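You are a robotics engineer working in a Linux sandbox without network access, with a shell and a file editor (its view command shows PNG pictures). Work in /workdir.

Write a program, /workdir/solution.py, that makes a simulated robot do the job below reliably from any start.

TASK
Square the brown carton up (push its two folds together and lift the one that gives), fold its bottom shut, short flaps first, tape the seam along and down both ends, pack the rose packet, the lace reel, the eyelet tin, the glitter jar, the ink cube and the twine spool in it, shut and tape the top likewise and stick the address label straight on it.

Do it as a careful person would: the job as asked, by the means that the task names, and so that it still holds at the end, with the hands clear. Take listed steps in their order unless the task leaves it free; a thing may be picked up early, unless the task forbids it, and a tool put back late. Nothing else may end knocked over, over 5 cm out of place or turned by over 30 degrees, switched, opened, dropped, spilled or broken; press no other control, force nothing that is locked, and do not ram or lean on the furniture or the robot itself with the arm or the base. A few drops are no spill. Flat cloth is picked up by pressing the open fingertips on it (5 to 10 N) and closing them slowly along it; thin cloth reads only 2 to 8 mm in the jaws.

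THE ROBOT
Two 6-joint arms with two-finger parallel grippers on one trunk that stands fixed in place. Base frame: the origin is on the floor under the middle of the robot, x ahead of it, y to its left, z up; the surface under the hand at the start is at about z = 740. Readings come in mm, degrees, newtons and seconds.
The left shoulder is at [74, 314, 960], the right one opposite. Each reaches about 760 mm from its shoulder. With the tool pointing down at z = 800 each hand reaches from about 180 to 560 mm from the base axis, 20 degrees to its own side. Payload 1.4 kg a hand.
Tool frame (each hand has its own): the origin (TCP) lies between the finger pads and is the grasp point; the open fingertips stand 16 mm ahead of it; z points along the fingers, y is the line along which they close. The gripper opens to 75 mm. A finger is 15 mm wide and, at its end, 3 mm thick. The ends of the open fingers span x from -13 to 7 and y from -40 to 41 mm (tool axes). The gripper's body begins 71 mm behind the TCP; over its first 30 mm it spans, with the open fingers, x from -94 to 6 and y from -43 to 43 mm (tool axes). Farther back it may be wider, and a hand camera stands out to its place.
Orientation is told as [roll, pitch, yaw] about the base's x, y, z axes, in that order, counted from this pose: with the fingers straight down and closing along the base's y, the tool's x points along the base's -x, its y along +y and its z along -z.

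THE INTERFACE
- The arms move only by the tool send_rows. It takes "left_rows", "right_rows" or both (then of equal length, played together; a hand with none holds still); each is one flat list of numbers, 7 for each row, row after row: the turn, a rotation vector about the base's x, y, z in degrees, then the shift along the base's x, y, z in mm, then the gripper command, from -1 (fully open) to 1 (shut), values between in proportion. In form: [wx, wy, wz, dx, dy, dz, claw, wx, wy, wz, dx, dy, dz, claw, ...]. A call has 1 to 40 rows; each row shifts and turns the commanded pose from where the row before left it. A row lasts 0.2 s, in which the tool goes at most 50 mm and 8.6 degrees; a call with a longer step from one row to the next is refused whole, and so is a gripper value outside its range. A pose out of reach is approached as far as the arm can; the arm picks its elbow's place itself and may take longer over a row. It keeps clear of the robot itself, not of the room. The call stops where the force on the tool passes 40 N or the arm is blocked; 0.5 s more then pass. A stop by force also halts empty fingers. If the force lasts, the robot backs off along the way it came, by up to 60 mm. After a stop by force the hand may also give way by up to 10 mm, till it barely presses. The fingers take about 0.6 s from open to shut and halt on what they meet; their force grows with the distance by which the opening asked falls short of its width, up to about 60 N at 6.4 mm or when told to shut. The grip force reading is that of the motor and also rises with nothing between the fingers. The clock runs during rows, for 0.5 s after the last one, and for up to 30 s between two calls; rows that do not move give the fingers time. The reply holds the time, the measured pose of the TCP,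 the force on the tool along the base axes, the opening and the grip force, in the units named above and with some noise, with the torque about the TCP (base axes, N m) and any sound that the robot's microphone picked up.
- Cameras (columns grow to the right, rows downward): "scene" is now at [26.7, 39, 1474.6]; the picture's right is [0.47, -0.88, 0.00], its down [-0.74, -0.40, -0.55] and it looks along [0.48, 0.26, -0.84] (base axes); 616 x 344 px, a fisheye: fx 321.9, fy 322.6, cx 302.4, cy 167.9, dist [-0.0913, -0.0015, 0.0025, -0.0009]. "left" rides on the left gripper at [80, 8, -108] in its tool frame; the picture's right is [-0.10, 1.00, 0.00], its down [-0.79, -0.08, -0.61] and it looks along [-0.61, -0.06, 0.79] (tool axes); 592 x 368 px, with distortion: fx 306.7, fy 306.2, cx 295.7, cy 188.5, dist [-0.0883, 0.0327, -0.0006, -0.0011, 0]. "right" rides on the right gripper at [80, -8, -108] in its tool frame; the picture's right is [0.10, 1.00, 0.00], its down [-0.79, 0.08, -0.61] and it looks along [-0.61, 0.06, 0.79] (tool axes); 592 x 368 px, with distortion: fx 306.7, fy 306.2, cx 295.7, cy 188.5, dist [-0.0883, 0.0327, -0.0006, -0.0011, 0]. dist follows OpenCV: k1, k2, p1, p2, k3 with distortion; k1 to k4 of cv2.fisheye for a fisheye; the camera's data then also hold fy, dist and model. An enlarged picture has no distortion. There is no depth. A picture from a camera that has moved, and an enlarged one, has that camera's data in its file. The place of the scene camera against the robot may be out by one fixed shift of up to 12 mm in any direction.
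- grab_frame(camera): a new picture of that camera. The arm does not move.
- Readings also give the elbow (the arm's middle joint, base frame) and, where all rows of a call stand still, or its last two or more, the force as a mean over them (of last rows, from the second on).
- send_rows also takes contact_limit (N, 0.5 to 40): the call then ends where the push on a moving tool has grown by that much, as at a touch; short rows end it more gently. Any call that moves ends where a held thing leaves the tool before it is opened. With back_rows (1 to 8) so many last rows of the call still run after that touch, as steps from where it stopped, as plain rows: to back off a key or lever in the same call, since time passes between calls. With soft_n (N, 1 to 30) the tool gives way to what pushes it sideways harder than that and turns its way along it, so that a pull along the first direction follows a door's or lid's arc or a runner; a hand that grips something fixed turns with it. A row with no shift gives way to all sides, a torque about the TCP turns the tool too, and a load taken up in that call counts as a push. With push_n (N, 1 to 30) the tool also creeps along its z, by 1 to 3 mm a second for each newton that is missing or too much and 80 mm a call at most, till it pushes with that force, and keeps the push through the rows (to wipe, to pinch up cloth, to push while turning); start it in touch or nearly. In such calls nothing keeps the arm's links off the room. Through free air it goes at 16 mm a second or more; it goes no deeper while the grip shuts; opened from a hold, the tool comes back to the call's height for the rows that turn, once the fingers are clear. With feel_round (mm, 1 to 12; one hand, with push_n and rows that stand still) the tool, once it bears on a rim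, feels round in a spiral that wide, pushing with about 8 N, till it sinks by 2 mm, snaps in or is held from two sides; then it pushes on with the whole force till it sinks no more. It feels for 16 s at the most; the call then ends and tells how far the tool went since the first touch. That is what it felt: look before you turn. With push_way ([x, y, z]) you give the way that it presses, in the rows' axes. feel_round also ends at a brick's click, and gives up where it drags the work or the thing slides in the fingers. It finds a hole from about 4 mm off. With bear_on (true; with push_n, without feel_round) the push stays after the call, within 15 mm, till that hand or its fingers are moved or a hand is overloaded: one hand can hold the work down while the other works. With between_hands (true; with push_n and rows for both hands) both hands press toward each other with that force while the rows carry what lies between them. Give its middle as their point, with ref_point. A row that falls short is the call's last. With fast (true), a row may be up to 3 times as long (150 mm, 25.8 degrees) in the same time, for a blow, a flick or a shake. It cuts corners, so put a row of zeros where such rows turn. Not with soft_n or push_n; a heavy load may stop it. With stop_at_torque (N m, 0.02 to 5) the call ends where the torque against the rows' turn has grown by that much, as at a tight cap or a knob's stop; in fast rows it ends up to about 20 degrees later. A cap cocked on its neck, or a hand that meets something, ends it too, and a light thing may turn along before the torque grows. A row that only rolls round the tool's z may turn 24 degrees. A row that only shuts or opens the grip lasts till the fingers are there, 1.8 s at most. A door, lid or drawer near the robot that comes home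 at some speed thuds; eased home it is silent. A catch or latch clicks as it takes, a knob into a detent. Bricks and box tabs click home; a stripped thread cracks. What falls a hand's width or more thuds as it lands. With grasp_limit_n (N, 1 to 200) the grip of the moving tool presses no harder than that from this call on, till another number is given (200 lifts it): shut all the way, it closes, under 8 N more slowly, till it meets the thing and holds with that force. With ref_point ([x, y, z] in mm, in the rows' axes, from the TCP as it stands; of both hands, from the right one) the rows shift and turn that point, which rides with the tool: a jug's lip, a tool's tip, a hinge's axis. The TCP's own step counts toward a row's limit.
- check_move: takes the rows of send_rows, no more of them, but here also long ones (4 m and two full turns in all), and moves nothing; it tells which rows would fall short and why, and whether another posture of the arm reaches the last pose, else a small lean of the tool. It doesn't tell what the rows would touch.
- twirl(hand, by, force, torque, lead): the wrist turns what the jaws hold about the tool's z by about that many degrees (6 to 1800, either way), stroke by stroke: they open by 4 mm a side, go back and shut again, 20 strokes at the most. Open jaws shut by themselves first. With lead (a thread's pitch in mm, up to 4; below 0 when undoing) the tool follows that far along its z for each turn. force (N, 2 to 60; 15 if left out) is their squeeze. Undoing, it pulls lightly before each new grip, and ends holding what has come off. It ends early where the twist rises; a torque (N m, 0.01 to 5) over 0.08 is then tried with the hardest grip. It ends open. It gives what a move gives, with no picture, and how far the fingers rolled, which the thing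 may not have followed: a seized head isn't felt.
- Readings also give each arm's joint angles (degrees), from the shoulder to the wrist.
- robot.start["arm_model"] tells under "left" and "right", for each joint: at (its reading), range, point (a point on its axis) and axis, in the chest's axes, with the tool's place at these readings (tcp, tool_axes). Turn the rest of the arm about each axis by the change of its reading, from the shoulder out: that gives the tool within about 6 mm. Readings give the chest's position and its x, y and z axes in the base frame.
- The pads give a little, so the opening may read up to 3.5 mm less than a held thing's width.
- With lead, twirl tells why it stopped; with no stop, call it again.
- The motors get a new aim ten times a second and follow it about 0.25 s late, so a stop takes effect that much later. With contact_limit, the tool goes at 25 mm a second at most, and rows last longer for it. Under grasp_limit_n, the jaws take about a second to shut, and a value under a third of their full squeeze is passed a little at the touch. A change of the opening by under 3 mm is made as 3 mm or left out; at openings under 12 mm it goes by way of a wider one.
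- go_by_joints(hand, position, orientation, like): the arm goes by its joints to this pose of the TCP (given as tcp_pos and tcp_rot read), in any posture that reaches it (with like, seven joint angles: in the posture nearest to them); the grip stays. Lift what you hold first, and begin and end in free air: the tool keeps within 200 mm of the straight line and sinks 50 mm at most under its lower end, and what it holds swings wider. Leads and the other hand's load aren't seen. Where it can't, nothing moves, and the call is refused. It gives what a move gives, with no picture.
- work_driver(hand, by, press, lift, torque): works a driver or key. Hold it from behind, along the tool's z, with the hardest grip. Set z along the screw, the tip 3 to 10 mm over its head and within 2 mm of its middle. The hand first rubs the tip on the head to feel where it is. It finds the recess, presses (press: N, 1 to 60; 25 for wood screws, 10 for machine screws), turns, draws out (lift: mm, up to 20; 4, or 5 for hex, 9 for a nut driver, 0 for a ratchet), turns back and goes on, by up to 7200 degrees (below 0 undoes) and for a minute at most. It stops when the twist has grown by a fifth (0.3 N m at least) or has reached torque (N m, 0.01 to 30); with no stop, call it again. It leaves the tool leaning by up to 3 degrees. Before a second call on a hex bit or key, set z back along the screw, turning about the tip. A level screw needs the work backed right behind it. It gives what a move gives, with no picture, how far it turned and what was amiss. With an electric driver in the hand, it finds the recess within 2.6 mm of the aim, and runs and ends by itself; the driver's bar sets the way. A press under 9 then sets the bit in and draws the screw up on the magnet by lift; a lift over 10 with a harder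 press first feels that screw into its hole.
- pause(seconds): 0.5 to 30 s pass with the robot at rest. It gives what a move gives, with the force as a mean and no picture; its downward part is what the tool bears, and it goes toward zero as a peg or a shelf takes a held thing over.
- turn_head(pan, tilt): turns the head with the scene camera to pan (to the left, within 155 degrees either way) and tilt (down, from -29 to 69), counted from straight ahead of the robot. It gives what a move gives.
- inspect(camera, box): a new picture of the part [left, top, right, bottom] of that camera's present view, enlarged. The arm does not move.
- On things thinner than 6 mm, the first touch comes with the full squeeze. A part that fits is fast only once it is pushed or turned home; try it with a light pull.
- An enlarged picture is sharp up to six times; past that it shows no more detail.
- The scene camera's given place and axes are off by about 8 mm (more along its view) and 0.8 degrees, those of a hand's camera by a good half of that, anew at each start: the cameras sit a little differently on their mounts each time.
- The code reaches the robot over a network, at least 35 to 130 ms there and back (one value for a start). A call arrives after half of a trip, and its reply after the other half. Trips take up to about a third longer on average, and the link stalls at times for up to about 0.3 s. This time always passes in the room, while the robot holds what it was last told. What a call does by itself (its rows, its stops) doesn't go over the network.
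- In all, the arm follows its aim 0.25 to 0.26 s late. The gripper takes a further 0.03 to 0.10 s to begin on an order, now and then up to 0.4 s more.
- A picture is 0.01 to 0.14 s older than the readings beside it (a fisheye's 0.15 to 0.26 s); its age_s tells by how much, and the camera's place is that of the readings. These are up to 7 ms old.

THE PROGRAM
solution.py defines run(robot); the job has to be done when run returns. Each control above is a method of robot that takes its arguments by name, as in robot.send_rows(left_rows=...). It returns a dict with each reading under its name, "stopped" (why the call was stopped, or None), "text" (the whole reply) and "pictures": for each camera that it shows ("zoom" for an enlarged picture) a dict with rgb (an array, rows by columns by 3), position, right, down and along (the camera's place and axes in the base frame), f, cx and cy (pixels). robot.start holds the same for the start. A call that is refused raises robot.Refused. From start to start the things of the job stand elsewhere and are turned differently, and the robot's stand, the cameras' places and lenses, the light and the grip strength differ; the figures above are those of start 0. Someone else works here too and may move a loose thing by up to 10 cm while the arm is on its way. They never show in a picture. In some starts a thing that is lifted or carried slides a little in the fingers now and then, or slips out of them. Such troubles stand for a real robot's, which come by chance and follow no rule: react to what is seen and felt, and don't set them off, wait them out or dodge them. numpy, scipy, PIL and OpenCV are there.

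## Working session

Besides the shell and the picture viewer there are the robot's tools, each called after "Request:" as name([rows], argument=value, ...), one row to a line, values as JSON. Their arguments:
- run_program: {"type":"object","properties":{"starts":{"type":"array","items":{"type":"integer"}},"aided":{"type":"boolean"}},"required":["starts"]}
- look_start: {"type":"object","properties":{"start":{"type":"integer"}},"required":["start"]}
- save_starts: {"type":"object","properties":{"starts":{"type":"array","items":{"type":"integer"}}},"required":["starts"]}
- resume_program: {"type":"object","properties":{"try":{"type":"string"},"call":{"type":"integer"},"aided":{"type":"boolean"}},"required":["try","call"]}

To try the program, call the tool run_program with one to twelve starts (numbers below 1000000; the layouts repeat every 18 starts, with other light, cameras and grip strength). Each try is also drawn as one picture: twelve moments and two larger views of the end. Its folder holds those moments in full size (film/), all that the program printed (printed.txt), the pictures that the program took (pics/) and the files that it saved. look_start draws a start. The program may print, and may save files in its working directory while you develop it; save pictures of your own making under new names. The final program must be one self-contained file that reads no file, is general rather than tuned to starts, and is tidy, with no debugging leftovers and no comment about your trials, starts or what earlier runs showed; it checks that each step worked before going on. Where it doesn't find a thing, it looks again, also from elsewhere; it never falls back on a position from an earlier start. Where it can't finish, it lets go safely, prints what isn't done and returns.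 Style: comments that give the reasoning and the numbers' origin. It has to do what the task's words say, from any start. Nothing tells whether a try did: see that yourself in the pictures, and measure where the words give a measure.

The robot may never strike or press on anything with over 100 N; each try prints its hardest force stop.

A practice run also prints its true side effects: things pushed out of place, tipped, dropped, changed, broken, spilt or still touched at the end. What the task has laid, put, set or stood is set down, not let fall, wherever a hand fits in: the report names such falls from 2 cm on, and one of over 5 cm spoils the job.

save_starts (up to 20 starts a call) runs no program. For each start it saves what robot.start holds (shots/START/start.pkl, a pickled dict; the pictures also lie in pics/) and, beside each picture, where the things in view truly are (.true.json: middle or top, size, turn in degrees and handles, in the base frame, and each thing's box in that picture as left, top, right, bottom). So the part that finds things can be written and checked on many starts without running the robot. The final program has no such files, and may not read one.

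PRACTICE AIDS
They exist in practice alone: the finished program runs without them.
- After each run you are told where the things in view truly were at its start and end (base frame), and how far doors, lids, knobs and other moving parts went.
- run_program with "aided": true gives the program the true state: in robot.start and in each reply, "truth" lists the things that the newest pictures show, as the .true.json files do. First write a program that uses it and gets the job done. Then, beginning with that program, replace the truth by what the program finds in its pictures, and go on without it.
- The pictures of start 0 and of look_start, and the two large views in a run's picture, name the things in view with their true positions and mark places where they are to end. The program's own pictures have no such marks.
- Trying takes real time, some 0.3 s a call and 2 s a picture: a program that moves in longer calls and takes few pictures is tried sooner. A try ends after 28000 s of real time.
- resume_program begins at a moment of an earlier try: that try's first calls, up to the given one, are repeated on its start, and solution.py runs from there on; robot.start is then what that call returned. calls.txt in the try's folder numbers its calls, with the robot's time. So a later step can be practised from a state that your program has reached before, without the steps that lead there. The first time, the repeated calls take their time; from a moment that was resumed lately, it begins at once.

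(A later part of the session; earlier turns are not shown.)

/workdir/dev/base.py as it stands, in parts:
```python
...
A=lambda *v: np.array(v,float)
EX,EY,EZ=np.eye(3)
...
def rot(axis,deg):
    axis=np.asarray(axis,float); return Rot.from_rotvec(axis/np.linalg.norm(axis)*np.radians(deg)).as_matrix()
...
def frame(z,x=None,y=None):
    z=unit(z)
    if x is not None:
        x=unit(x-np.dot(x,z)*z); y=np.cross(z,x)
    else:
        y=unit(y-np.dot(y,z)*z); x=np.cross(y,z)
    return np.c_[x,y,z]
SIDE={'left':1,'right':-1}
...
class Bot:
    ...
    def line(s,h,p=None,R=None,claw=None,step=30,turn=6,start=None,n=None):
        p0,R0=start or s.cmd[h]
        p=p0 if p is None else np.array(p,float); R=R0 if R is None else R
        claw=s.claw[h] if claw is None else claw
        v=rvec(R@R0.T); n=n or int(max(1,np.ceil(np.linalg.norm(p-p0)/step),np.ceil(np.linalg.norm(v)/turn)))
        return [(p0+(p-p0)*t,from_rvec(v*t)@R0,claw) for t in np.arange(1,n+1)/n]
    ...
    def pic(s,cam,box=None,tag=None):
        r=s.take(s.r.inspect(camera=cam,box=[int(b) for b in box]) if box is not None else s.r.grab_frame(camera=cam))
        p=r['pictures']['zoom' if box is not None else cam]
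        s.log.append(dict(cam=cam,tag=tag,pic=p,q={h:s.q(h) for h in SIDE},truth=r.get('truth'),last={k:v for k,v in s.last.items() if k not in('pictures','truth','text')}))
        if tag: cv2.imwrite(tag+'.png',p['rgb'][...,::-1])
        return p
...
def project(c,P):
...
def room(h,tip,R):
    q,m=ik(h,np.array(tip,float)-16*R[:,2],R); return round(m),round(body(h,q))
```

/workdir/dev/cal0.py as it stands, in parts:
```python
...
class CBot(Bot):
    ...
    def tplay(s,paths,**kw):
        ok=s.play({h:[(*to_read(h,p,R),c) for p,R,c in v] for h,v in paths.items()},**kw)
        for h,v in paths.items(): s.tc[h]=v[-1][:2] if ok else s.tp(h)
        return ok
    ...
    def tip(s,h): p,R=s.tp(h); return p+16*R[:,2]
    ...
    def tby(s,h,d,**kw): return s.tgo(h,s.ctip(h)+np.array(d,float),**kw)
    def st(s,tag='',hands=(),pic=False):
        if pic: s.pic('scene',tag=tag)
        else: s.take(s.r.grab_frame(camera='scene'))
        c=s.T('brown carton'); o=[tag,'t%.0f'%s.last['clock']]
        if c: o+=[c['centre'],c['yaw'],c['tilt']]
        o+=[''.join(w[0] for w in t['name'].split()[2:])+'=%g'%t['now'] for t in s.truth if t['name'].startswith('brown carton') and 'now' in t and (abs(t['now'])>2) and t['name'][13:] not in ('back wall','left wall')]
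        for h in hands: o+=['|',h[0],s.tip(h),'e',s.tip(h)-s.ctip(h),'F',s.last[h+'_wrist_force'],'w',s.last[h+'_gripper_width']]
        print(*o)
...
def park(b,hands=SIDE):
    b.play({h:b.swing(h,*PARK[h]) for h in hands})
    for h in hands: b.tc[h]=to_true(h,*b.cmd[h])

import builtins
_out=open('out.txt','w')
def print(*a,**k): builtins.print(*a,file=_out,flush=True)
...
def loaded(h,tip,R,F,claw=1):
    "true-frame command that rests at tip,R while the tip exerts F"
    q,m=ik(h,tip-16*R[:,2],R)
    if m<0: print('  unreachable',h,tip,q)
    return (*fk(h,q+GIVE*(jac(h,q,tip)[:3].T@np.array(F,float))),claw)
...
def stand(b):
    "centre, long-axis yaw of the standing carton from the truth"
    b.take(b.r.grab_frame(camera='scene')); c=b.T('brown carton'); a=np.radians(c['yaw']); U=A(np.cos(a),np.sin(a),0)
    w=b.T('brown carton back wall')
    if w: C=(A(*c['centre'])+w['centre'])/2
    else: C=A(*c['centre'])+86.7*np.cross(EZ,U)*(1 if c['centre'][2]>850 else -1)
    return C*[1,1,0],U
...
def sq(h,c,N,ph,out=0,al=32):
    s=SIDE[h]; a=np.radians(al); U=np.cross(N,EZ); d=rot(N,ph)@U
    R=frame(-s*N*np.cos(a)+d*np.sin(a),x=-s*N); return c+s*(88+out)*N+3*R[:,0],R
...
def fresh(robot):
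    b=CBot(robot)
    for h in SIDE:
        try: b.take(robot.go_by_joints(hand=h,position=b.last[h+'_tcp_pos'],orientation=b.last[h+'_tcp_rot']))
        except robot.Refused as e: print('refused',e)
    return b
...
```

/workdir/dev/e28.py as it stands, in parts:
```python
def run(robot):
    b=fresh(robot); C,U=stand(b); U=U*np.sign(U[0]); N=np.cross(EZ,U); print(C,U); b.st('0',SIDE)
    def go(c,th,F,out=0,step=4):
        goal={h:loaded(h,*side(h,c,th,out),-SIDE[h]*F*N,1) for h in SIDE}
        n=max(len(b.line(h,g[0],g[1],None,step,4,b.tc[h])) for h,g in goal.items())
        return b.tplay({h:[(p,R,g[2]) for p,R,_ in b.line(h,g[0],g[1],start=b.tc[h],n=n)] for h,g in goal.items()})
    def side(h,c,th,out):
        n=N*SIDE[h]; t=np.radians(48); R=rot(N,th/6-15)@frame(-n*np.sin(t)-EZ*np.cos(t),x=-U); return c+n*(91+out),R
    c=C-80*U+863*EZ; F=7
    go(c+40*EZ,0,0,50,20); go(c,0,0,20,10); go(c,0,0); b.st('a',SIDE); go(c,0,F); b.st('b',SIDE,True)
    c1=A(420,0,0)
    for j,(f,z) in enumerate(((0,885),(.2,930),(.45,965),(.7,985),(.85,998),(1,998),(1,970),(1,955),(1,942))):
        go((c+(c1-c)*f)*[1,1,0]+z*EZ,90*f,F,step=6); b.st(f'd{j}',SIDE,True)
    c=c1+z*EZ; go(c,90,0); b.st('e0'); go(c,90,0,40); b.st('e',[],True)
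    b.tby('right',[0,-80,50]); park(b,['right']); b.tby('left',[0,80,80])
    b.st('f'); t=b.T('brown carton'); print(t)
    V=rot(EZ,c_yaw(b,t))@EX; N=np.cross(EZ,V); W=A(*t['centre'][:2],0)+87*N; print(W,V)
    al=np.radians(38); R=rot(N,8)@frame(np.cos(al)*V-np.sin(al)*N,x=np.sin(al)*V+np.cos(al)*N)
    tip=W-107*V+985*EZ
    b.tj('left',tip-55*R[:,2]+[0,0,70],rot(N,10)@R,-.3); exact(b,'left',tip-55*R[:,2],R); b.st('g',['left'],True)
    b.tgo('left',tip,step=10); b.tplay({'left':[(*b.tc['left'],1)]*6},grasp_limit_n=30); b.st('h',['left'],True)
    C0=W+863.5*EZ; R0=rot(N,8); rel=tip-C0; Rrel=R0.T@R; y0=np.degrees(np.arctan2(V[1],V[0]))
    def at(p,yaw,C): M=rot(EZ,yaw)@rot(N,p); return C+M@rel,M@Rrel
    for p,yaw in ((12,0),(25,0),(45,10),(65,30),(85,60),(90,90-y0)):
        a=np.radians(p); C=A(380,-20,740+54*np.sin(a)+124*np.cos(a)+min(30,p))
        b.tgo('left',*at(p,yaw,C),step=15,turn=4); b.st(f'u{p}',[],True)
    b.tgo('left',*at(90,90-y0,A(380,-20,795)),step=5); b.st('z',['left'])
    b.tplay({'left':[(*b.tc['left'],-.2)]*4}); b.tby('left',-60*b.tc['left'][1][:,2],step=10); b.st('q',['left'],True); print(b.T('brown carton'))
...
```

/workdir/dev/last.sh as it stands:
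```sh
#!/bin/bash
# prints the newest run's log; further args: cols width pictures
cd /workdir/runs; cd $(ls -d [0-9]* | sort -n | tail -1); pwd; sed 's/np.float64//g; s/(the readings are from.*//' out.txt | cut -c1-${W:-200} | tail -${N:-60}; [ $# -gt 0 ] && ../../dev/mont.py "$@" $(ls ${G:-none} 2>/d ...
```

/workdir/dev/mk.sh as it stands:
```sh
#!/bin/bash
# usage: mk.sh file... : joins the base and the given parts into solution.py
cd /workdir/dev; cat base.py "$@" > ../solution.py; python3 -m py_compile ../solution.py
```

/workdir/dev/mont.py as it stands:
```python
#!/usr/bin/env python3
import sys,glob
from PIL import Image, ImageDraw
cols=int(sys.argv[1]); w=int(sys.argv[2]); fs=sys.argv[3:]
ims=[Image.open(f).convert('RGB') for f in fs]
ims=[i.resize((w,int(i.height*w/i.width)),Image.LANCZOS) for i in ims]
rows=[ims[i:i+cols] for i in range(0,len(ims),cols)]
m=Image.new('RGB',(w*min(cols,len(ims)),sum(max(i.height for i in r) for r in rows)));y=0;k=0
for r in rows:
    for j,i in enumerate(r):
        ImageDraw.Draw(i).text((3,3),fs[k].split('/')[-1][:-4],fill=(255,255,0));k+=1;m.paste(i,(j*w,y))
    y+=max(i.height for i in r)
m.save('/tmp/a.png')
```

View /tmp/a.png

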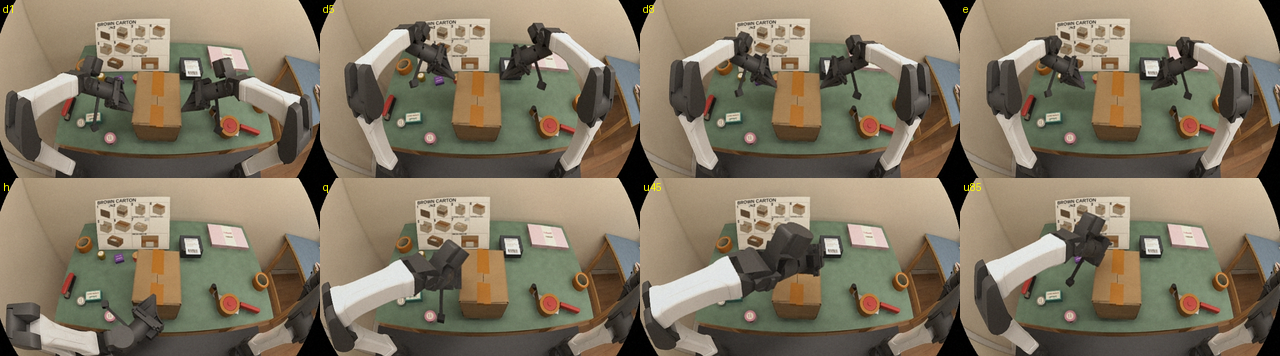

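```bash
cd /workdir/dev; python3 - <<'E'
exec(open('base.py').read()); exec(open('cal0.py').read().replace("_out=open('out.txt','w')","import sys;_out=sys.stdout"))
for al in (25,35):
  for ph,c in ((45,(380,0,822)),(45,(380,0,860)),(70,(390,0,910)),(90,(400,0,915)),(115,(400,0,905)),(135,(400,0,864)),(135,(430,0,864))):
    print(al,ph,c,[room('right',*sq('right',A(*c),EY,ph,o,al)) for o in (0,40)])
s=open('e28.py').read()
a=s.index("    def go("); z=s.index("    b.tby('right',[0,-80,50])")
s=s[:a]+"""    def go(c,th,F,out=0,step=4):
        n=N; t=np.radians(48); R=rot(N,th/2.5-20)@frame(-n*np.sin(t)-EZ*np.cos(t),x=-U)
        goal={'right':loaded('right',*sq('right',c,N,40+th,out,30),F*N,-.3),'left':loaded('left',c+n*(91+out),R,-F*N,1)}
        n=max(len(b.line(h,g[0],g[1],None,step,4,b.tc[h])) for h,g in goal.items())
        return b.tplay({h:[(p,R,g[2]) for p,R,_ in b.line(h,g[0],g[1],start=b.tc[h],n=n)] for h,g in goal.items()})
    c=C+821*EZ; F=9
    go(c+40*EZ,0,0,40,20); go(c,0,0,20,10); go(c,0,0); b.st('a',SIDE); go(c,0,F); b.st('b',SIDE,True)
    c1=A(400,0,0)
    for j,(th,z) in enumerate(((0,840),(20,880),(45,910),(70,905),(90,882),(90,862))):
        go((c+(c1-c)*th/90)*[1,1,0]+z*EZ,th,F,step=6); b.st(f'd{j}',SIDE,True)
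    c=c1+z*EZ; go(c,90,0); b.st('e0'); go(c,90,0,25); go(c+20*EZ,60,0,70,10); b.st('e',[],True)
"""+s[z:].replace("b.tby('right',[0,-80,50]); park(b,['right']); b.tby('left',[0,80,80])","park(b,['right']); b.tby('left',[0,40,40])")
open('e28.py','w').write(s)
E
./mk.sh cal0.py e28.py
```

```text
25 45 (380, 0, 822) [(20, 94), (22, 106)]
25 45 (380, 0, 860) [(20, 101), (22, 104)]
25 70 (390, 0, 910) [(17, 122), (22, 132)]
25 90 (400, 0, 915) [(16, 153), (23, 164)]
25 115 (400, 0, 905) [(17, 171), (21, 171)]
25 135 (400, 0, 864) [(17, 171), (7, 171)]
25 135 (430, 0, 864) [(11, 201), (1, 201)]
35 45 (380, 0, 822) [(19, 85), (27, 93)]
35 45 (380, 0, 860) [(19, 86), (26, 87)]
35 70 (390, 0, 910) [(17, 119), (28, 124)]
35 90 (400, 0, 915) [(17, 157), (28, 164)]
35 115 (400, 0, 905) [(18, 183), (18, 183)]
35 135 (400, 0, 864) [(8, 185), (2, 185)]
35 135 (430, 0, 864) [(2, 214), (-5, 214)]
```

```bash
cd /workdir/dev; sed -i "s/N,40+th,out,30),F\*N,-.3)/N,33+th,out,30),F*N,-.15)/; s/th\/2.5-20/th\/3-20/" e28.py; ./mk.sh cal0.py e28.py
```

```text
(no output)
```

Request:
resume_program(try="043_start0", call=336, aided=true)

```text
start 0: the program ran to its end; ended at 521 s after 54 calls; force stops 0; side effects: none; picture: runs/049_start0/film.png
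truly, at the start (base frame, mm): brown carton middle [405.0, 35.0, 742.0], turned -90.0 degrees; rose packet middle [387.0, 220.0, 757.0], turned 75.0 degrees; brown carton inside top [360.0, 35.0, 828.0], turned -90.0 degrees; lace reel middle [267.0, 219.0, 753.0], turned 16.0 degrees; eyelet tin middle [332.0, 386.0, 753.0], turned 11.0 degrees; glitter jar middle [620.0, 325.0, 759.0], turned 45.0 degrees; ink cube middle [603.0, 218.0, 752.0], turned 109.0 degrees; twine spool middle [607.0, 117.0, 759.0], turned -140.0 degrees; address label middle [640.0, -180.0, 815.0], turned -90.0 degrees; brown carton back bottom flap middle [311.0, -135.0, 752.0], turned to 0.0 degrees (shut 90.0, open 0.0); brown carton front bottom flap middle [311.0, 35.0, 742.0], turned to 0.0 degrees (shut 90.0, open 0.0); brown carton left bottom flap middle [315.0, 70.0, 749.0], turned to 0.0 degrees (shut 90.0, open 0.0); brown carton back wall middle [405.0, -135.0, 752.0], turned to 178.0 degrees (shut 90.0, open 0.0); brown carton left wall middle [405.0, 70.0, 749.0], turned to 2.0 degrees (shut 90.0, open 0.0); brown carton back top flap middle [499.0, -135.0, 752.0], turned to 0.0 degrees (shut 90.0, open 0.0); second stapler arm middle [417.0, 485.0, 781.0], turned to -0.0 degrees (shut 0.0, open 9.0)
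truly, at the end (base frame, mm): brown carton middle [405.0, -100.0, 792.0], turned -175.0 degrees; rose packet middle [364.0, 318.0, 757.0], turned 100.0 degrees; brown carton inside top [397.0, -14.0, 748.0], turned -175.0 degrees; lace reel middle [267.0, 219.0, 753.0], turned 16.0 degrees; eyelet tin middle [332.0, 386.0, 753.0], turned 11.0 degrees; glitter jar middle [620.0, 325.0, 759.0], turned 45.0 degrees; ink cube middle [603.0, 218.0, 752.0], turned 109.0 degrees; twine spool middle [607.0, 117.0, 759.0], turned -140.0 degrees; address label middle [640.0, -180.0, 815.0], turned -90.0 degrees; brown carton back top flap middle [383.0, 71.0, 886.0], turned to 1.5 degrees (shut 90.0, open 0.0); brown carton right top flap middle [273.0, -26.0, 882.0], turned to 1.1 degrees (shut 90.0, open 0.0); brown carton back wall middle [383.0, 72.0, 792.0], turned to 92.1 degrees (shut 90.0, open 0.0); brown carton right wall middle [272.0, -26.0, 792.0], turned to 87.9 degrees (shut 90.0, open 0.0); brown carton front top flap middle [405.0, -99.0, 886.0], turned to 1.4 degrees (shut 90.0, open 0.0); brown carton left top flap middle [515.0, -3.0, 882.0], turned to -0.1 degrees (shut 90.0, open 0.0); brown carton back bottom flap middle [387.0, 29.0, 742.0], turned to 90.4 degrees (shut 90.0, open 0.0)
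truly, parts that move: brown carton back bottom flap turns from 90 (shut) to 0 (open) degrees: 0 at the start, 0 to 90.5 on the way, 90.4 at the end; brown carton front bottom flap turns from 90 (shut) to 0 (open) degrees: 0 at the start, 0 to 90.4 on the way, 90.3 at the end; brown carton left bottom flap turns from 90 (shut) to 0 (open) degrees: 0 at the start, 0 to 98.1 on the way, 93.5 at the end; brown carton back wall turns from 90 (shut) to 0 (open) degrees: 178 at the start, 92.1 to 178 on the way, 92.1 at the end; brown carton left wall turns from 90 (shut) to 0 (open) degrees: 2 at the start, 2 to 87.9 on the way, 87.9 at the end; brown carton back top flap turns from 90 (shut) to 0 (open) degrees: 0 at the start, 0 to 7 on the way, 1.5 at the end; second stapler arm turns from 0 (shut) to 9 (open) degrees: -0 at the start, -0 to -0 on the way, -0 at the end; brown carton front top flap turns from 90 (shut) to 0 (open) degrees: 0.6 at the start, 0.5 to 4.9 on the way, 1.4 at the end
```

```bash
cd /workdir; N=60 W=300 G='d1.png d3.png d5.png e.png h.png u45.png u85.png q.png' dev/last.sh 4 320 | sed 's/ [a-z]*bf=[0-9.]*//g; s/ rw=[0-9.]*//'
```

```text
/workdir/runs/049_start0
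[386.    4.5   0. ] [ 1. -0.  0.]
0 t454 [380.0, -82.0, 876.0] -2.0 90 | l [387.6 115.9 875.4] e [-0.2 -0.3  0.1] F [0.3, 1.1, 0.1] w 0.0 | r [ 379.  -106.4  875.7] e [-0.2  0.1  0.1] F [0.7, -0.4, -1.7] w 50.8
a t463 [381.0, -77.0, 876.0] -2.0 90 | l [389.   96.6 821.2] e [-0.2  1.1  0.2] F [1.3, 1.9, 0.0] w 0.0 | r [380.3 -83.2 823. ] e [-0.5 -1.3  0.5] F [0.0, -2.0, 0.8] w 42.8
b t465 [380.0, -78.0, 877.0] -2.0 90 | l [388.1  95.1 821.8] e [ 3.4  9.5 -9.2] F [2.1, 4.0, -1.0] w 0.0 | r [378.4 -83.  823.2] e [ 3.1 -4.5 -2.4] F [-0.2, -5.7, -2.1] w 42.8
d0 t467 [379.0, -78.0, 896.0] -2.0 90 | l [388.7  95.  841.2] e [ 4.   9.5 -8.8] F [0.0, 4.5, -3.9] w 0.0 | r [378.1 -82.8 842.9] e [ 2.8 -4.4 -1.7] F [1.6, -5.3, -2.8] w 42.8
d1 t469 [408.0, -81.0, 924.0] 0.0 88 | l [391.1  94.1 879.7] e [  2.4   9.5 -10.5] F [2.9, 6.3, -2.6] w 0.0 | r [383.3 -84.9 882.2] e [ 3.1 -5.4 -4.5] F [-2.3, -4.3, -2.7] w 42.8
d2 t471 [398.0, -83.0, 792.0] 177.0 90 ftf=3.9 btf=3.7 | l [395.1  87.8 917. ] e [ 1.3  4.5 -3.4] F [-0.4, 2.3, -0.8] w 0.0 | r [387.  -83.6 915. ] e [ 0.1 -2.8 -3.2] F [1.5, -2.5, -2.0] w 42.8
d3 t473 [398.0, -83.0, 792.0] 177.0 90 ftf=4.8 btf=5 | l [399.4  85.9 912.5] e [ 0.4  4.  -2.9] F [-3.9, 1.3, -0.6] w 0.0 | r [394.  -83.8 912.7] e [-0.2 -1.7 -0.6] F [-1.1, -1.9, 1.5] w 42.8
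d4 t475 [399.0, -83.0, 792.0] 178.0 90 btf=6.1 ftf=4.9 | l [404.   86.  889.3] e [ 0.9  5.1 -3.1] F [1.2, 2.7, 1.6] w 0.0 | r [398.4 -86.6 888.7] e [-1.7 -3.4 -0.7] F [-3.9, 0.2, 0.5] w 42.8
d5 t477 [401.0, -83.0, 792.0] -180.0 90 btf=7 ftf=4.9 | l [402.2  87.  870.7] e [-0.9  6.1 -1.7] F [-0.1, 4.1, 2.8] w 0.0 | r [399.2 -86.5 869.1] e [-0.9 -3.3 -0.4] F [-0.1, -5.4, 0.8] w 42.8
e0 t478 [401.0, -82.0, 792.0] 180.0 90 ftf=2.5
e t483 [401.0, -82.0, 792.0] 180.0 90
f t488 [401.0, -82.0, 792.0] 180.0 90
{'name': 'brown carton', 'centre': [401.0, -82.0, 792.0], 'size': [240.0, 101.0, 4.0], 'yaw': 180.0, 'tilt': 90, 'foot_top_z': [742.0, 843.0]}
[401.   5.   0.] [1. 0. 0.]
g t497 [402.0, -93.0, 792.0] -176.0 90 | l [251.1  38.7 990.2] e [-0.9  2.8 -1.5] F [-0.7, 2.3, 1.3] w 48.5
h t502 [402.0, -93.0, 792.0] -176.0 90 | l [292.7   6.1 983.3] e [-1.3  1.1 -1.7] F [-0.2, -0.2, -0.7] w 0.0
u12 t504 [402.0, -93.0, 792.0] -176.0 90
u25 t506 [402.0, -93.0, 792.0] -176.0 90
u45 t508 [402.0, -93.0, 792.0] -176.0 90
u65 t510 [402.0, -93.0, 792.0] -176.0 90
u85 t512 [402.0, -93.0, 792.0] -176.0 90
u90 t515 [402.0, -93.0, 792.0] -176.0 90
z t517 [402.0, -93.0, 792.0] -176.0 90 | l [379.8 100.8 903.3] e [-0.2 -0.7  1.3] F [0.3, -0.5, 2.6] w 0.0
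q t520 [405.0, -100.0, 792.0] -175.0 90 | l [341.  102.4 949. ] e [-2.1  0.9 -0.2] F [0.1, 0.2, -0.7] w 44.5
{'name': 'brown carton', 'centre': [405.0, -100.0, 792.0], 'size': [240.0, 101.0, 4.0], 'yaw': -175.0, 'tilt': 90, 'foot_top_z': [742.0, 843.0]}
```

View /tmp/a.png

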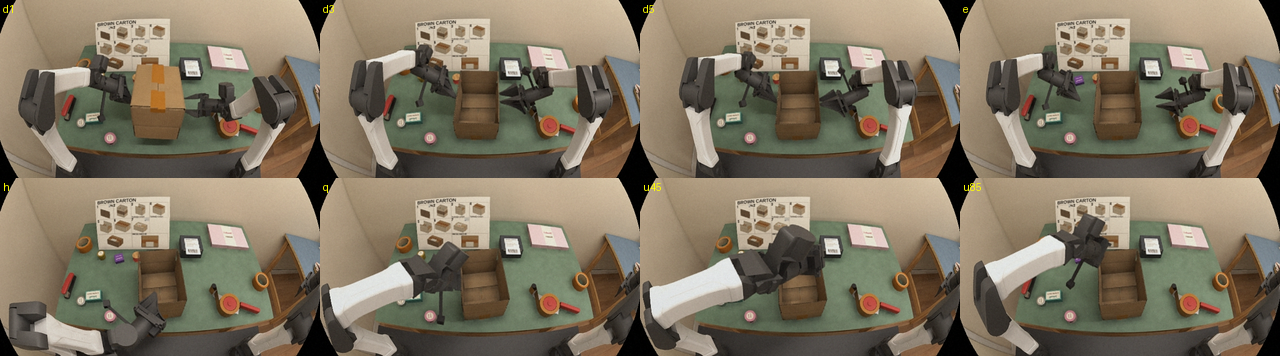

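```bash
cd /workdir/dev; cat > e29.py <<'E'
def run(robot):
    b=fresh(robot)
    def go(c,F,out=0,step=4):
        goal={h:loaded(h,c+N*SIDE[h]*(91+out),rot(N,-15)@frame(-N*SIDE[h]*.74-EZ*.67,x=-U),-SIDE[h]*F*N,1) for h in SIDE}
        n=max(len(b.line(h,g[0],g[1],None,step,4,b.tc[h])) for h,g in goal.items())
        return b.tplay({h:[(p,R,g[2]) for p,R,_ in b.line(h,g[0],g[1],start=b.tc[h],n=n)] for h,g in goal.items()})
    F=12
    for u,z in ((0,905),(0,870),(0,855),(0,845),(0,835),(-100,870),(-100,845),(100,870),(-25,832)):
        C,U=stand(b); U=U*np.sign(U[0]); N=np.cross(EZ,U); c=C+u*U+z*EZ
        go(c,0,20,20); go(c,0); go(c,F); z0=b.tip('left')[2]; go(c+10*EZ,F,step=3); b.st(f'{u} {z} z0 %.0f'%z0,SIDE)
        if z==832: break
        go(c,F); go(c,0); go(c,0,20,10)
    for j,(x,z) in enumerate(((0,860),(0,885),(0,905),(0,915),(0,922),(0,930),(0,935),(20,900),(50,875),(60,845),(60,838))):
        go((c+x*U)*[1,1,0]+z*EZ,F,step=4); b.st(f'd{j}',SIDE,True)
    c=(c+x*U)*[1,1,0]+z*EZ; go(c,0); go(c,0,40,10); b.st('e',[],True)
E
./mk.sh cal0.py e29.py
```

```text
(no output)
```

Request:
resume_program(try="043_start0", call=336, aided=true)

```text
start 0: the program ran to its end; ended at 573 s after 105 calls; force stops 0; side effects: none; picture: runs/050_start0/film.png
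truly, at the start (base frame, mm): brown carton middle [405.0, 35.0, 742.0], turned -90.0 degrees; rose packet middle [387.0, 220.0, 757.0], turned 75.0 degrees; brown carton inside top [360.0, 35.0, 828.0], turned -90.0 degrees; lace reel middle [267.0, 219.0, 753.0], turned 16.0 degrees; eyelet tin middle [332.0, 386.0, 753.0], turned 11.0 degrees; glitter jar middle [620.0, 325.0, 759.0], turned 45.0 degrees; ink cube middle [603.0, 218.0, 752.0], turned 109.0 degrees; twine spool middle [607.0, 117.0, 759.0], turned -140.0 degrees; address label middle [640.0, -180.0, 815.0], turned -90.0 degrees; brown carton back bottom flap middle [311.0, -135.0, 752.0], turned to 0.0 degrees (shut 90.0, open 0.0); brown carton front bottom flap middle [311.0, 35.0, 742.0], turned to 0.0 degrees (shut 90.0, open 0.0); brown carton left bottom flap middle [315.0, 70.0, 749.0], turned to 0.0 degrees (shut 90.0, open 0.0); brown carton back wall middle [405.0, -135.0, 752.0], turned to 178.0 degrees (shut 90.0, open 0.0); brown carton left wall middle [405.0, 70.0, 749.0], turned to 2.0 degrees (shut 90.0, open 0.0); brown carton back top flap middle [499.0, -135.0, 752.0], turned to 0.0 degrees (shut 90.0, open 0.0); second stapler arm middle [417.0, 485.0, 781.0], turned to -0.0 degrees (shut 0.0, open 9.0)
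truly, at the end (base frame, mm): brown carton middle [381.0, -80.0, 792.0], turned 180.0 degrees; rose packet middle [364.0, 318.0, 757.0], turned 100.0 degrees; brown carton inside top [382.0, 7.0, 748.0], turned 180.0 degrees; lace reel middle [267.0, 219.0, 753.0], turned 16.0 degrees; eyelet tin middle [332.0, 386.0, 753.0], turned 11.0 degrees; glitter jar middle [620.0, 325.0, 759.0], turned 45.0 degrees; ink cube middle [603.0, 218.0, 752.0], turned 109.0 degrees; twine spool middle [607.0, 117.0, 759.0], turned -140.0 degrees; address label middle [640.0, -180.0, 815.0], turned -90.0 degrees; brown carton front top flap middle [381.0, -79.0, 886.0], turned to 0.5 degrees (shut 90.0, open 0.0); brown carton back top flap middle [376.0, 93.0, 886.0], turned to 0.7 degrees (shut 90.0, open 0.0); brown carton back wall middle [376.0, 94.0, 792.0], turned to 92.1 degrees (shut 90.0, open 0.0); brown carton front bottom flap middle [381.0, -36.0, 742.0], turned to 90.2 degrees (shut 90.0, open 0.0); brown carton back bottom flap middle [376.0, 51.0, 742.0], turned to 90.3 degrees (shut 90.0, open 0.0); brown carton left top flap middle [500.0, 6.0, 882.0], turned to -0.1 degrees (shut 90.0, open 0.0); brown carton left wall middle [500.0, 6.0, 792.0], turned to 87.9 degrees (shut 90.0, open 0.0)
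truly, parts that move: brown carton back bottom flap turns from 90 (shut) to 0 (open) degrees: 0 at the start, 0 to 90.5 on the way, 90.3 at the end; brown carton front bottom flap turns from 90 (shut) to 0 (open) degrees: 0 at the start, 0 to 90.4 on the way, 90.2 at the end; brown carton left bottom flap turns from 90 (shut) to 0 (open) degrees: 0 at the start, 0 to 98.1 on the way, 93.7 at the end; brown carton back wall turns from 90 (shut) to 0 (open) degrees: 178 at the start, 92.1 to 178 on the way, 92.1 at the end; brown carton left wall turns from 90 (shut) to 0 (open) degrees: 2 at the start, 2 to 87.9 on the way, 87.9 at the end; brown carton back top flap turns from 90 (shut) to 0 (open) degrees: 0 at the start, 0 to 1.6 on the way, 0.7 at the end; second stapler arm turns from 0 (shut) to 9 (open) degrees: -0 at the start, -0 to -0 on the way, -0 at the end; brown carton front top flap turns from 90 (shut) to 0 (open) degrees: 0.6 at the start, 0.5 to 0.7 on the way, 0.5 at the end
```

```bash
cd /workdir; N=60 W=300 G='d1.png d2.png d3.png d4.png d6.png d7.png d9.png e.png' dev/last.sh 4 320 | sed 's/ [a-z]*bf=[0-9.]*//g; s/ rw=[0-9.]*//; s/ e \[[^]]*\]//g; s/ w 0.0//g'
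```

```text
/workdir/runs/050_start0
0 905 z0 909 t464 [380.0, -81.0, 885.0] -2.0 90 | l [387.1  91.9 918.2] F [0.8, 6.6, -0.9] | r [380.3 -84.  917.1] F [-0.3, -6.8, -2.4]
0 870 z0 874 t475 [380.0, -81.0, 885.0] -2.0 90 | l [386.5  92.7 882.8] F [0.9, 5.5, -1.7] | r [380.7 -83.1 882.6] F [-0.6, -6.0, -2.0]
0 855 z0 859 t485 [380.0, -80.0, 888.0] -1.0 91 | l [386.4  92.9 868.1] F [1.1, 4.9, -2.5] | r [379.7 -82.8 869.4] F [-0.9, -5.4, -3.0]
0 845 z0 849 t495 [380.0, -80.0, 886.0] -1.0 90 | l [385.1  93.3 858. ] F [0.0, 4.6, -1.7] | r [381.5 -82.5 858.7] F [0.4, -5.1, -2.5]
0 835 z0 840 t505 [380.0, -78.0, 886.0] -1.0 91 | l [383.5  94.1 847. ] F [0.1, 6.3, -1.9] | r [380.1 -81.3 851. ] F [-1.1, -7.3, -1.7]
-100 870 z0 875 t516 [379.0, -79.0, 881.0] -1.0 90 | l [284.4  96.5 884.3] F [0.2, 5.1, -2.5] | r [279.9 -79.5 884.5] F [0.3, -5.3, -2.8]
-100 845 z0 851 t527 [378.0, -79.0, 882.0] -1.0 90 | l [281.4  96.  860.3] F [-0.8, 5.5, -1.7] | r [277.3 -79.1 861.2] F [-0.9, -7.1, -2.2]
100 870 z0 875 t538 [376.0, -80.0, 882.0] 0.0 90 | l [477.8  92.  883.9] F [-0.2, 6.0, -2.5] | r [474.7 -83.8 885.3] F [-0.4, -5.0, -1.9]
-25 832 z0 838 t550 [378.0, -79.0, 883.0] 0.0 90 | l [354.   94.3 846.3] F [-0.6, 5.8, -2.5] | r [350.9 -80.9 848.5] F [-1.6, -5.9, -2.1]
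d0 t552 [382.0, -80.0, 896.0] -1.0 90 | l [354.2  94.  865.1] F [0.7, 5.6, -2.1] | r [350.5 -82.  866.5] F [0.6, -4.4, -2.4]
d1 t554 [388.0, -79.0, 912.0] 0.0 90 | l [353.   94.2 890.5] F [2.3, 8.0, -1.7] | r [350.3 -81.3 891. ] F [0.6, -7.0, -2.3]
d2 t556 [392.0, -79.0, 921.0] 0.0 89 | l [353.6  94.5 910.1] F [3.1, 5.5, -0.7] | r [350.  -81.6 910.2] F [0.1, -6.3, -2.9]
d3 t557 [393.0, -79.0, 925.0] 0.0 90 | l [352.7  94.4 918.9] F [0.8, 6.3, -2.1] | r [349.5 -81.6 921.1] F [-0.2, -6.6, -1.7]
d4 t558 [391.0, -80.0, 906.0] -1.0 90 | l [353.9  94.2 925.6] F [-1.4, 7.1, -1.8] | r [350.7 -82.3 927.5] F [0.3, -7.4, -3.9]
d5 t559 [355.0, -80.0, 882.0] -179.0 91 | l [353.9  94.1 933.1] F [0.2, 5.8, -2.0] | r [351.2 -82.3 935.3] F [0.4, -4.3, -1.9]
d6 t560 [354.0, -80.0, 887.0] -180.0 91 | l [353.6  94.  938.1] F [0.2, 6.1, -1.0] | r [350.  -82.2 939.7] F [0.2, -6.9, -2.2]
d7 t563 [367.0, -79.0, 856.0] 179.0 89 | l [374.2  93.  907.2] F [-2.1, 7.3, 0.3] | r [371.1 -82.6 907.4] F [-2.5, -9.3, 1.4]
d8 t566 [384.0, -79.0, 835.0] 180.0 90 | l [403.1  93.6 881.7] F [-2.1, 5.1, 0.4] | r [400.8 -82.4 882.8] F [-3.2, -5.6, -0.2]
d9 t568 [383.0, -80.0, 809.0] 180.0 89 | l [413.3  92.9 851.9] F [-5.2, 4.0, -1.0] | r [410.9 -82.8 852.2] F [-0.8, -5.7, 1.8]
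d10 t570 [381.0, -80.0, 804.0] 180.0 90 | l [413.4  93.1 844.6] F [0.4, 5.2, 1.6] | r [411.4 -82.5 845.8] F [0.2, -5.1, 0.9]
e t573 [381.0, -80.0, 792.0] 180.0 90
```

```bash
cd /workdir/dev
ls ../shots ../shots/3 ../shots/3/pics; python3 - <<'E'
exec(open('base.py').read())
import glob
ims=[]
for s in range(18):
    st=pickle.load(open(f'../shots/{s}/start.pkl','rb')); c=st['pictures']['scene']
    X,Y=np.meshgrid(np.arange(900,100,-3.),np.arange(650,-800,-3.),indexing='ij')
    P=np.stack([X,Y,np.full_like(X,740)],-1); uv=project(c,P).astype(np.float32)
    im=cv2.remap(c['rgb'][...,::-1],uv[...,0],uv[...,1],cv2.INTER_LINEAR)
    for x in (200,400,600): cv2.line(im,(0,int((900-x)/3)),(500,int((900-x)/3)),(255,255,0),1)
    for y in (300,0,-300): cv2.line(im,(int((650-y)/3),0),(int((650-y)/3),300),(255,255,0),1)
    cv2.putText(im,str(s),(3,18),0,.7,(0,0,255),2); ims.append(im)
cv2.imwrite('/tmp/a.png',np.vstack([np.hstack(ims[i:i+3]) for i in range(0,18,3)]))
E
```

```text
../shots:
0
1
10
11
12
13
14
15
16
17
2
3
4
5
6
7
8
9

../shots/3:
pics
start.pkl

../shots/3/pics:
000_left.json
000_left.png
000_left.true.json
000_right.json
000_right.png
000_right.true.json
000_scene.json
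000_scene.png
000_scene.true.json
```

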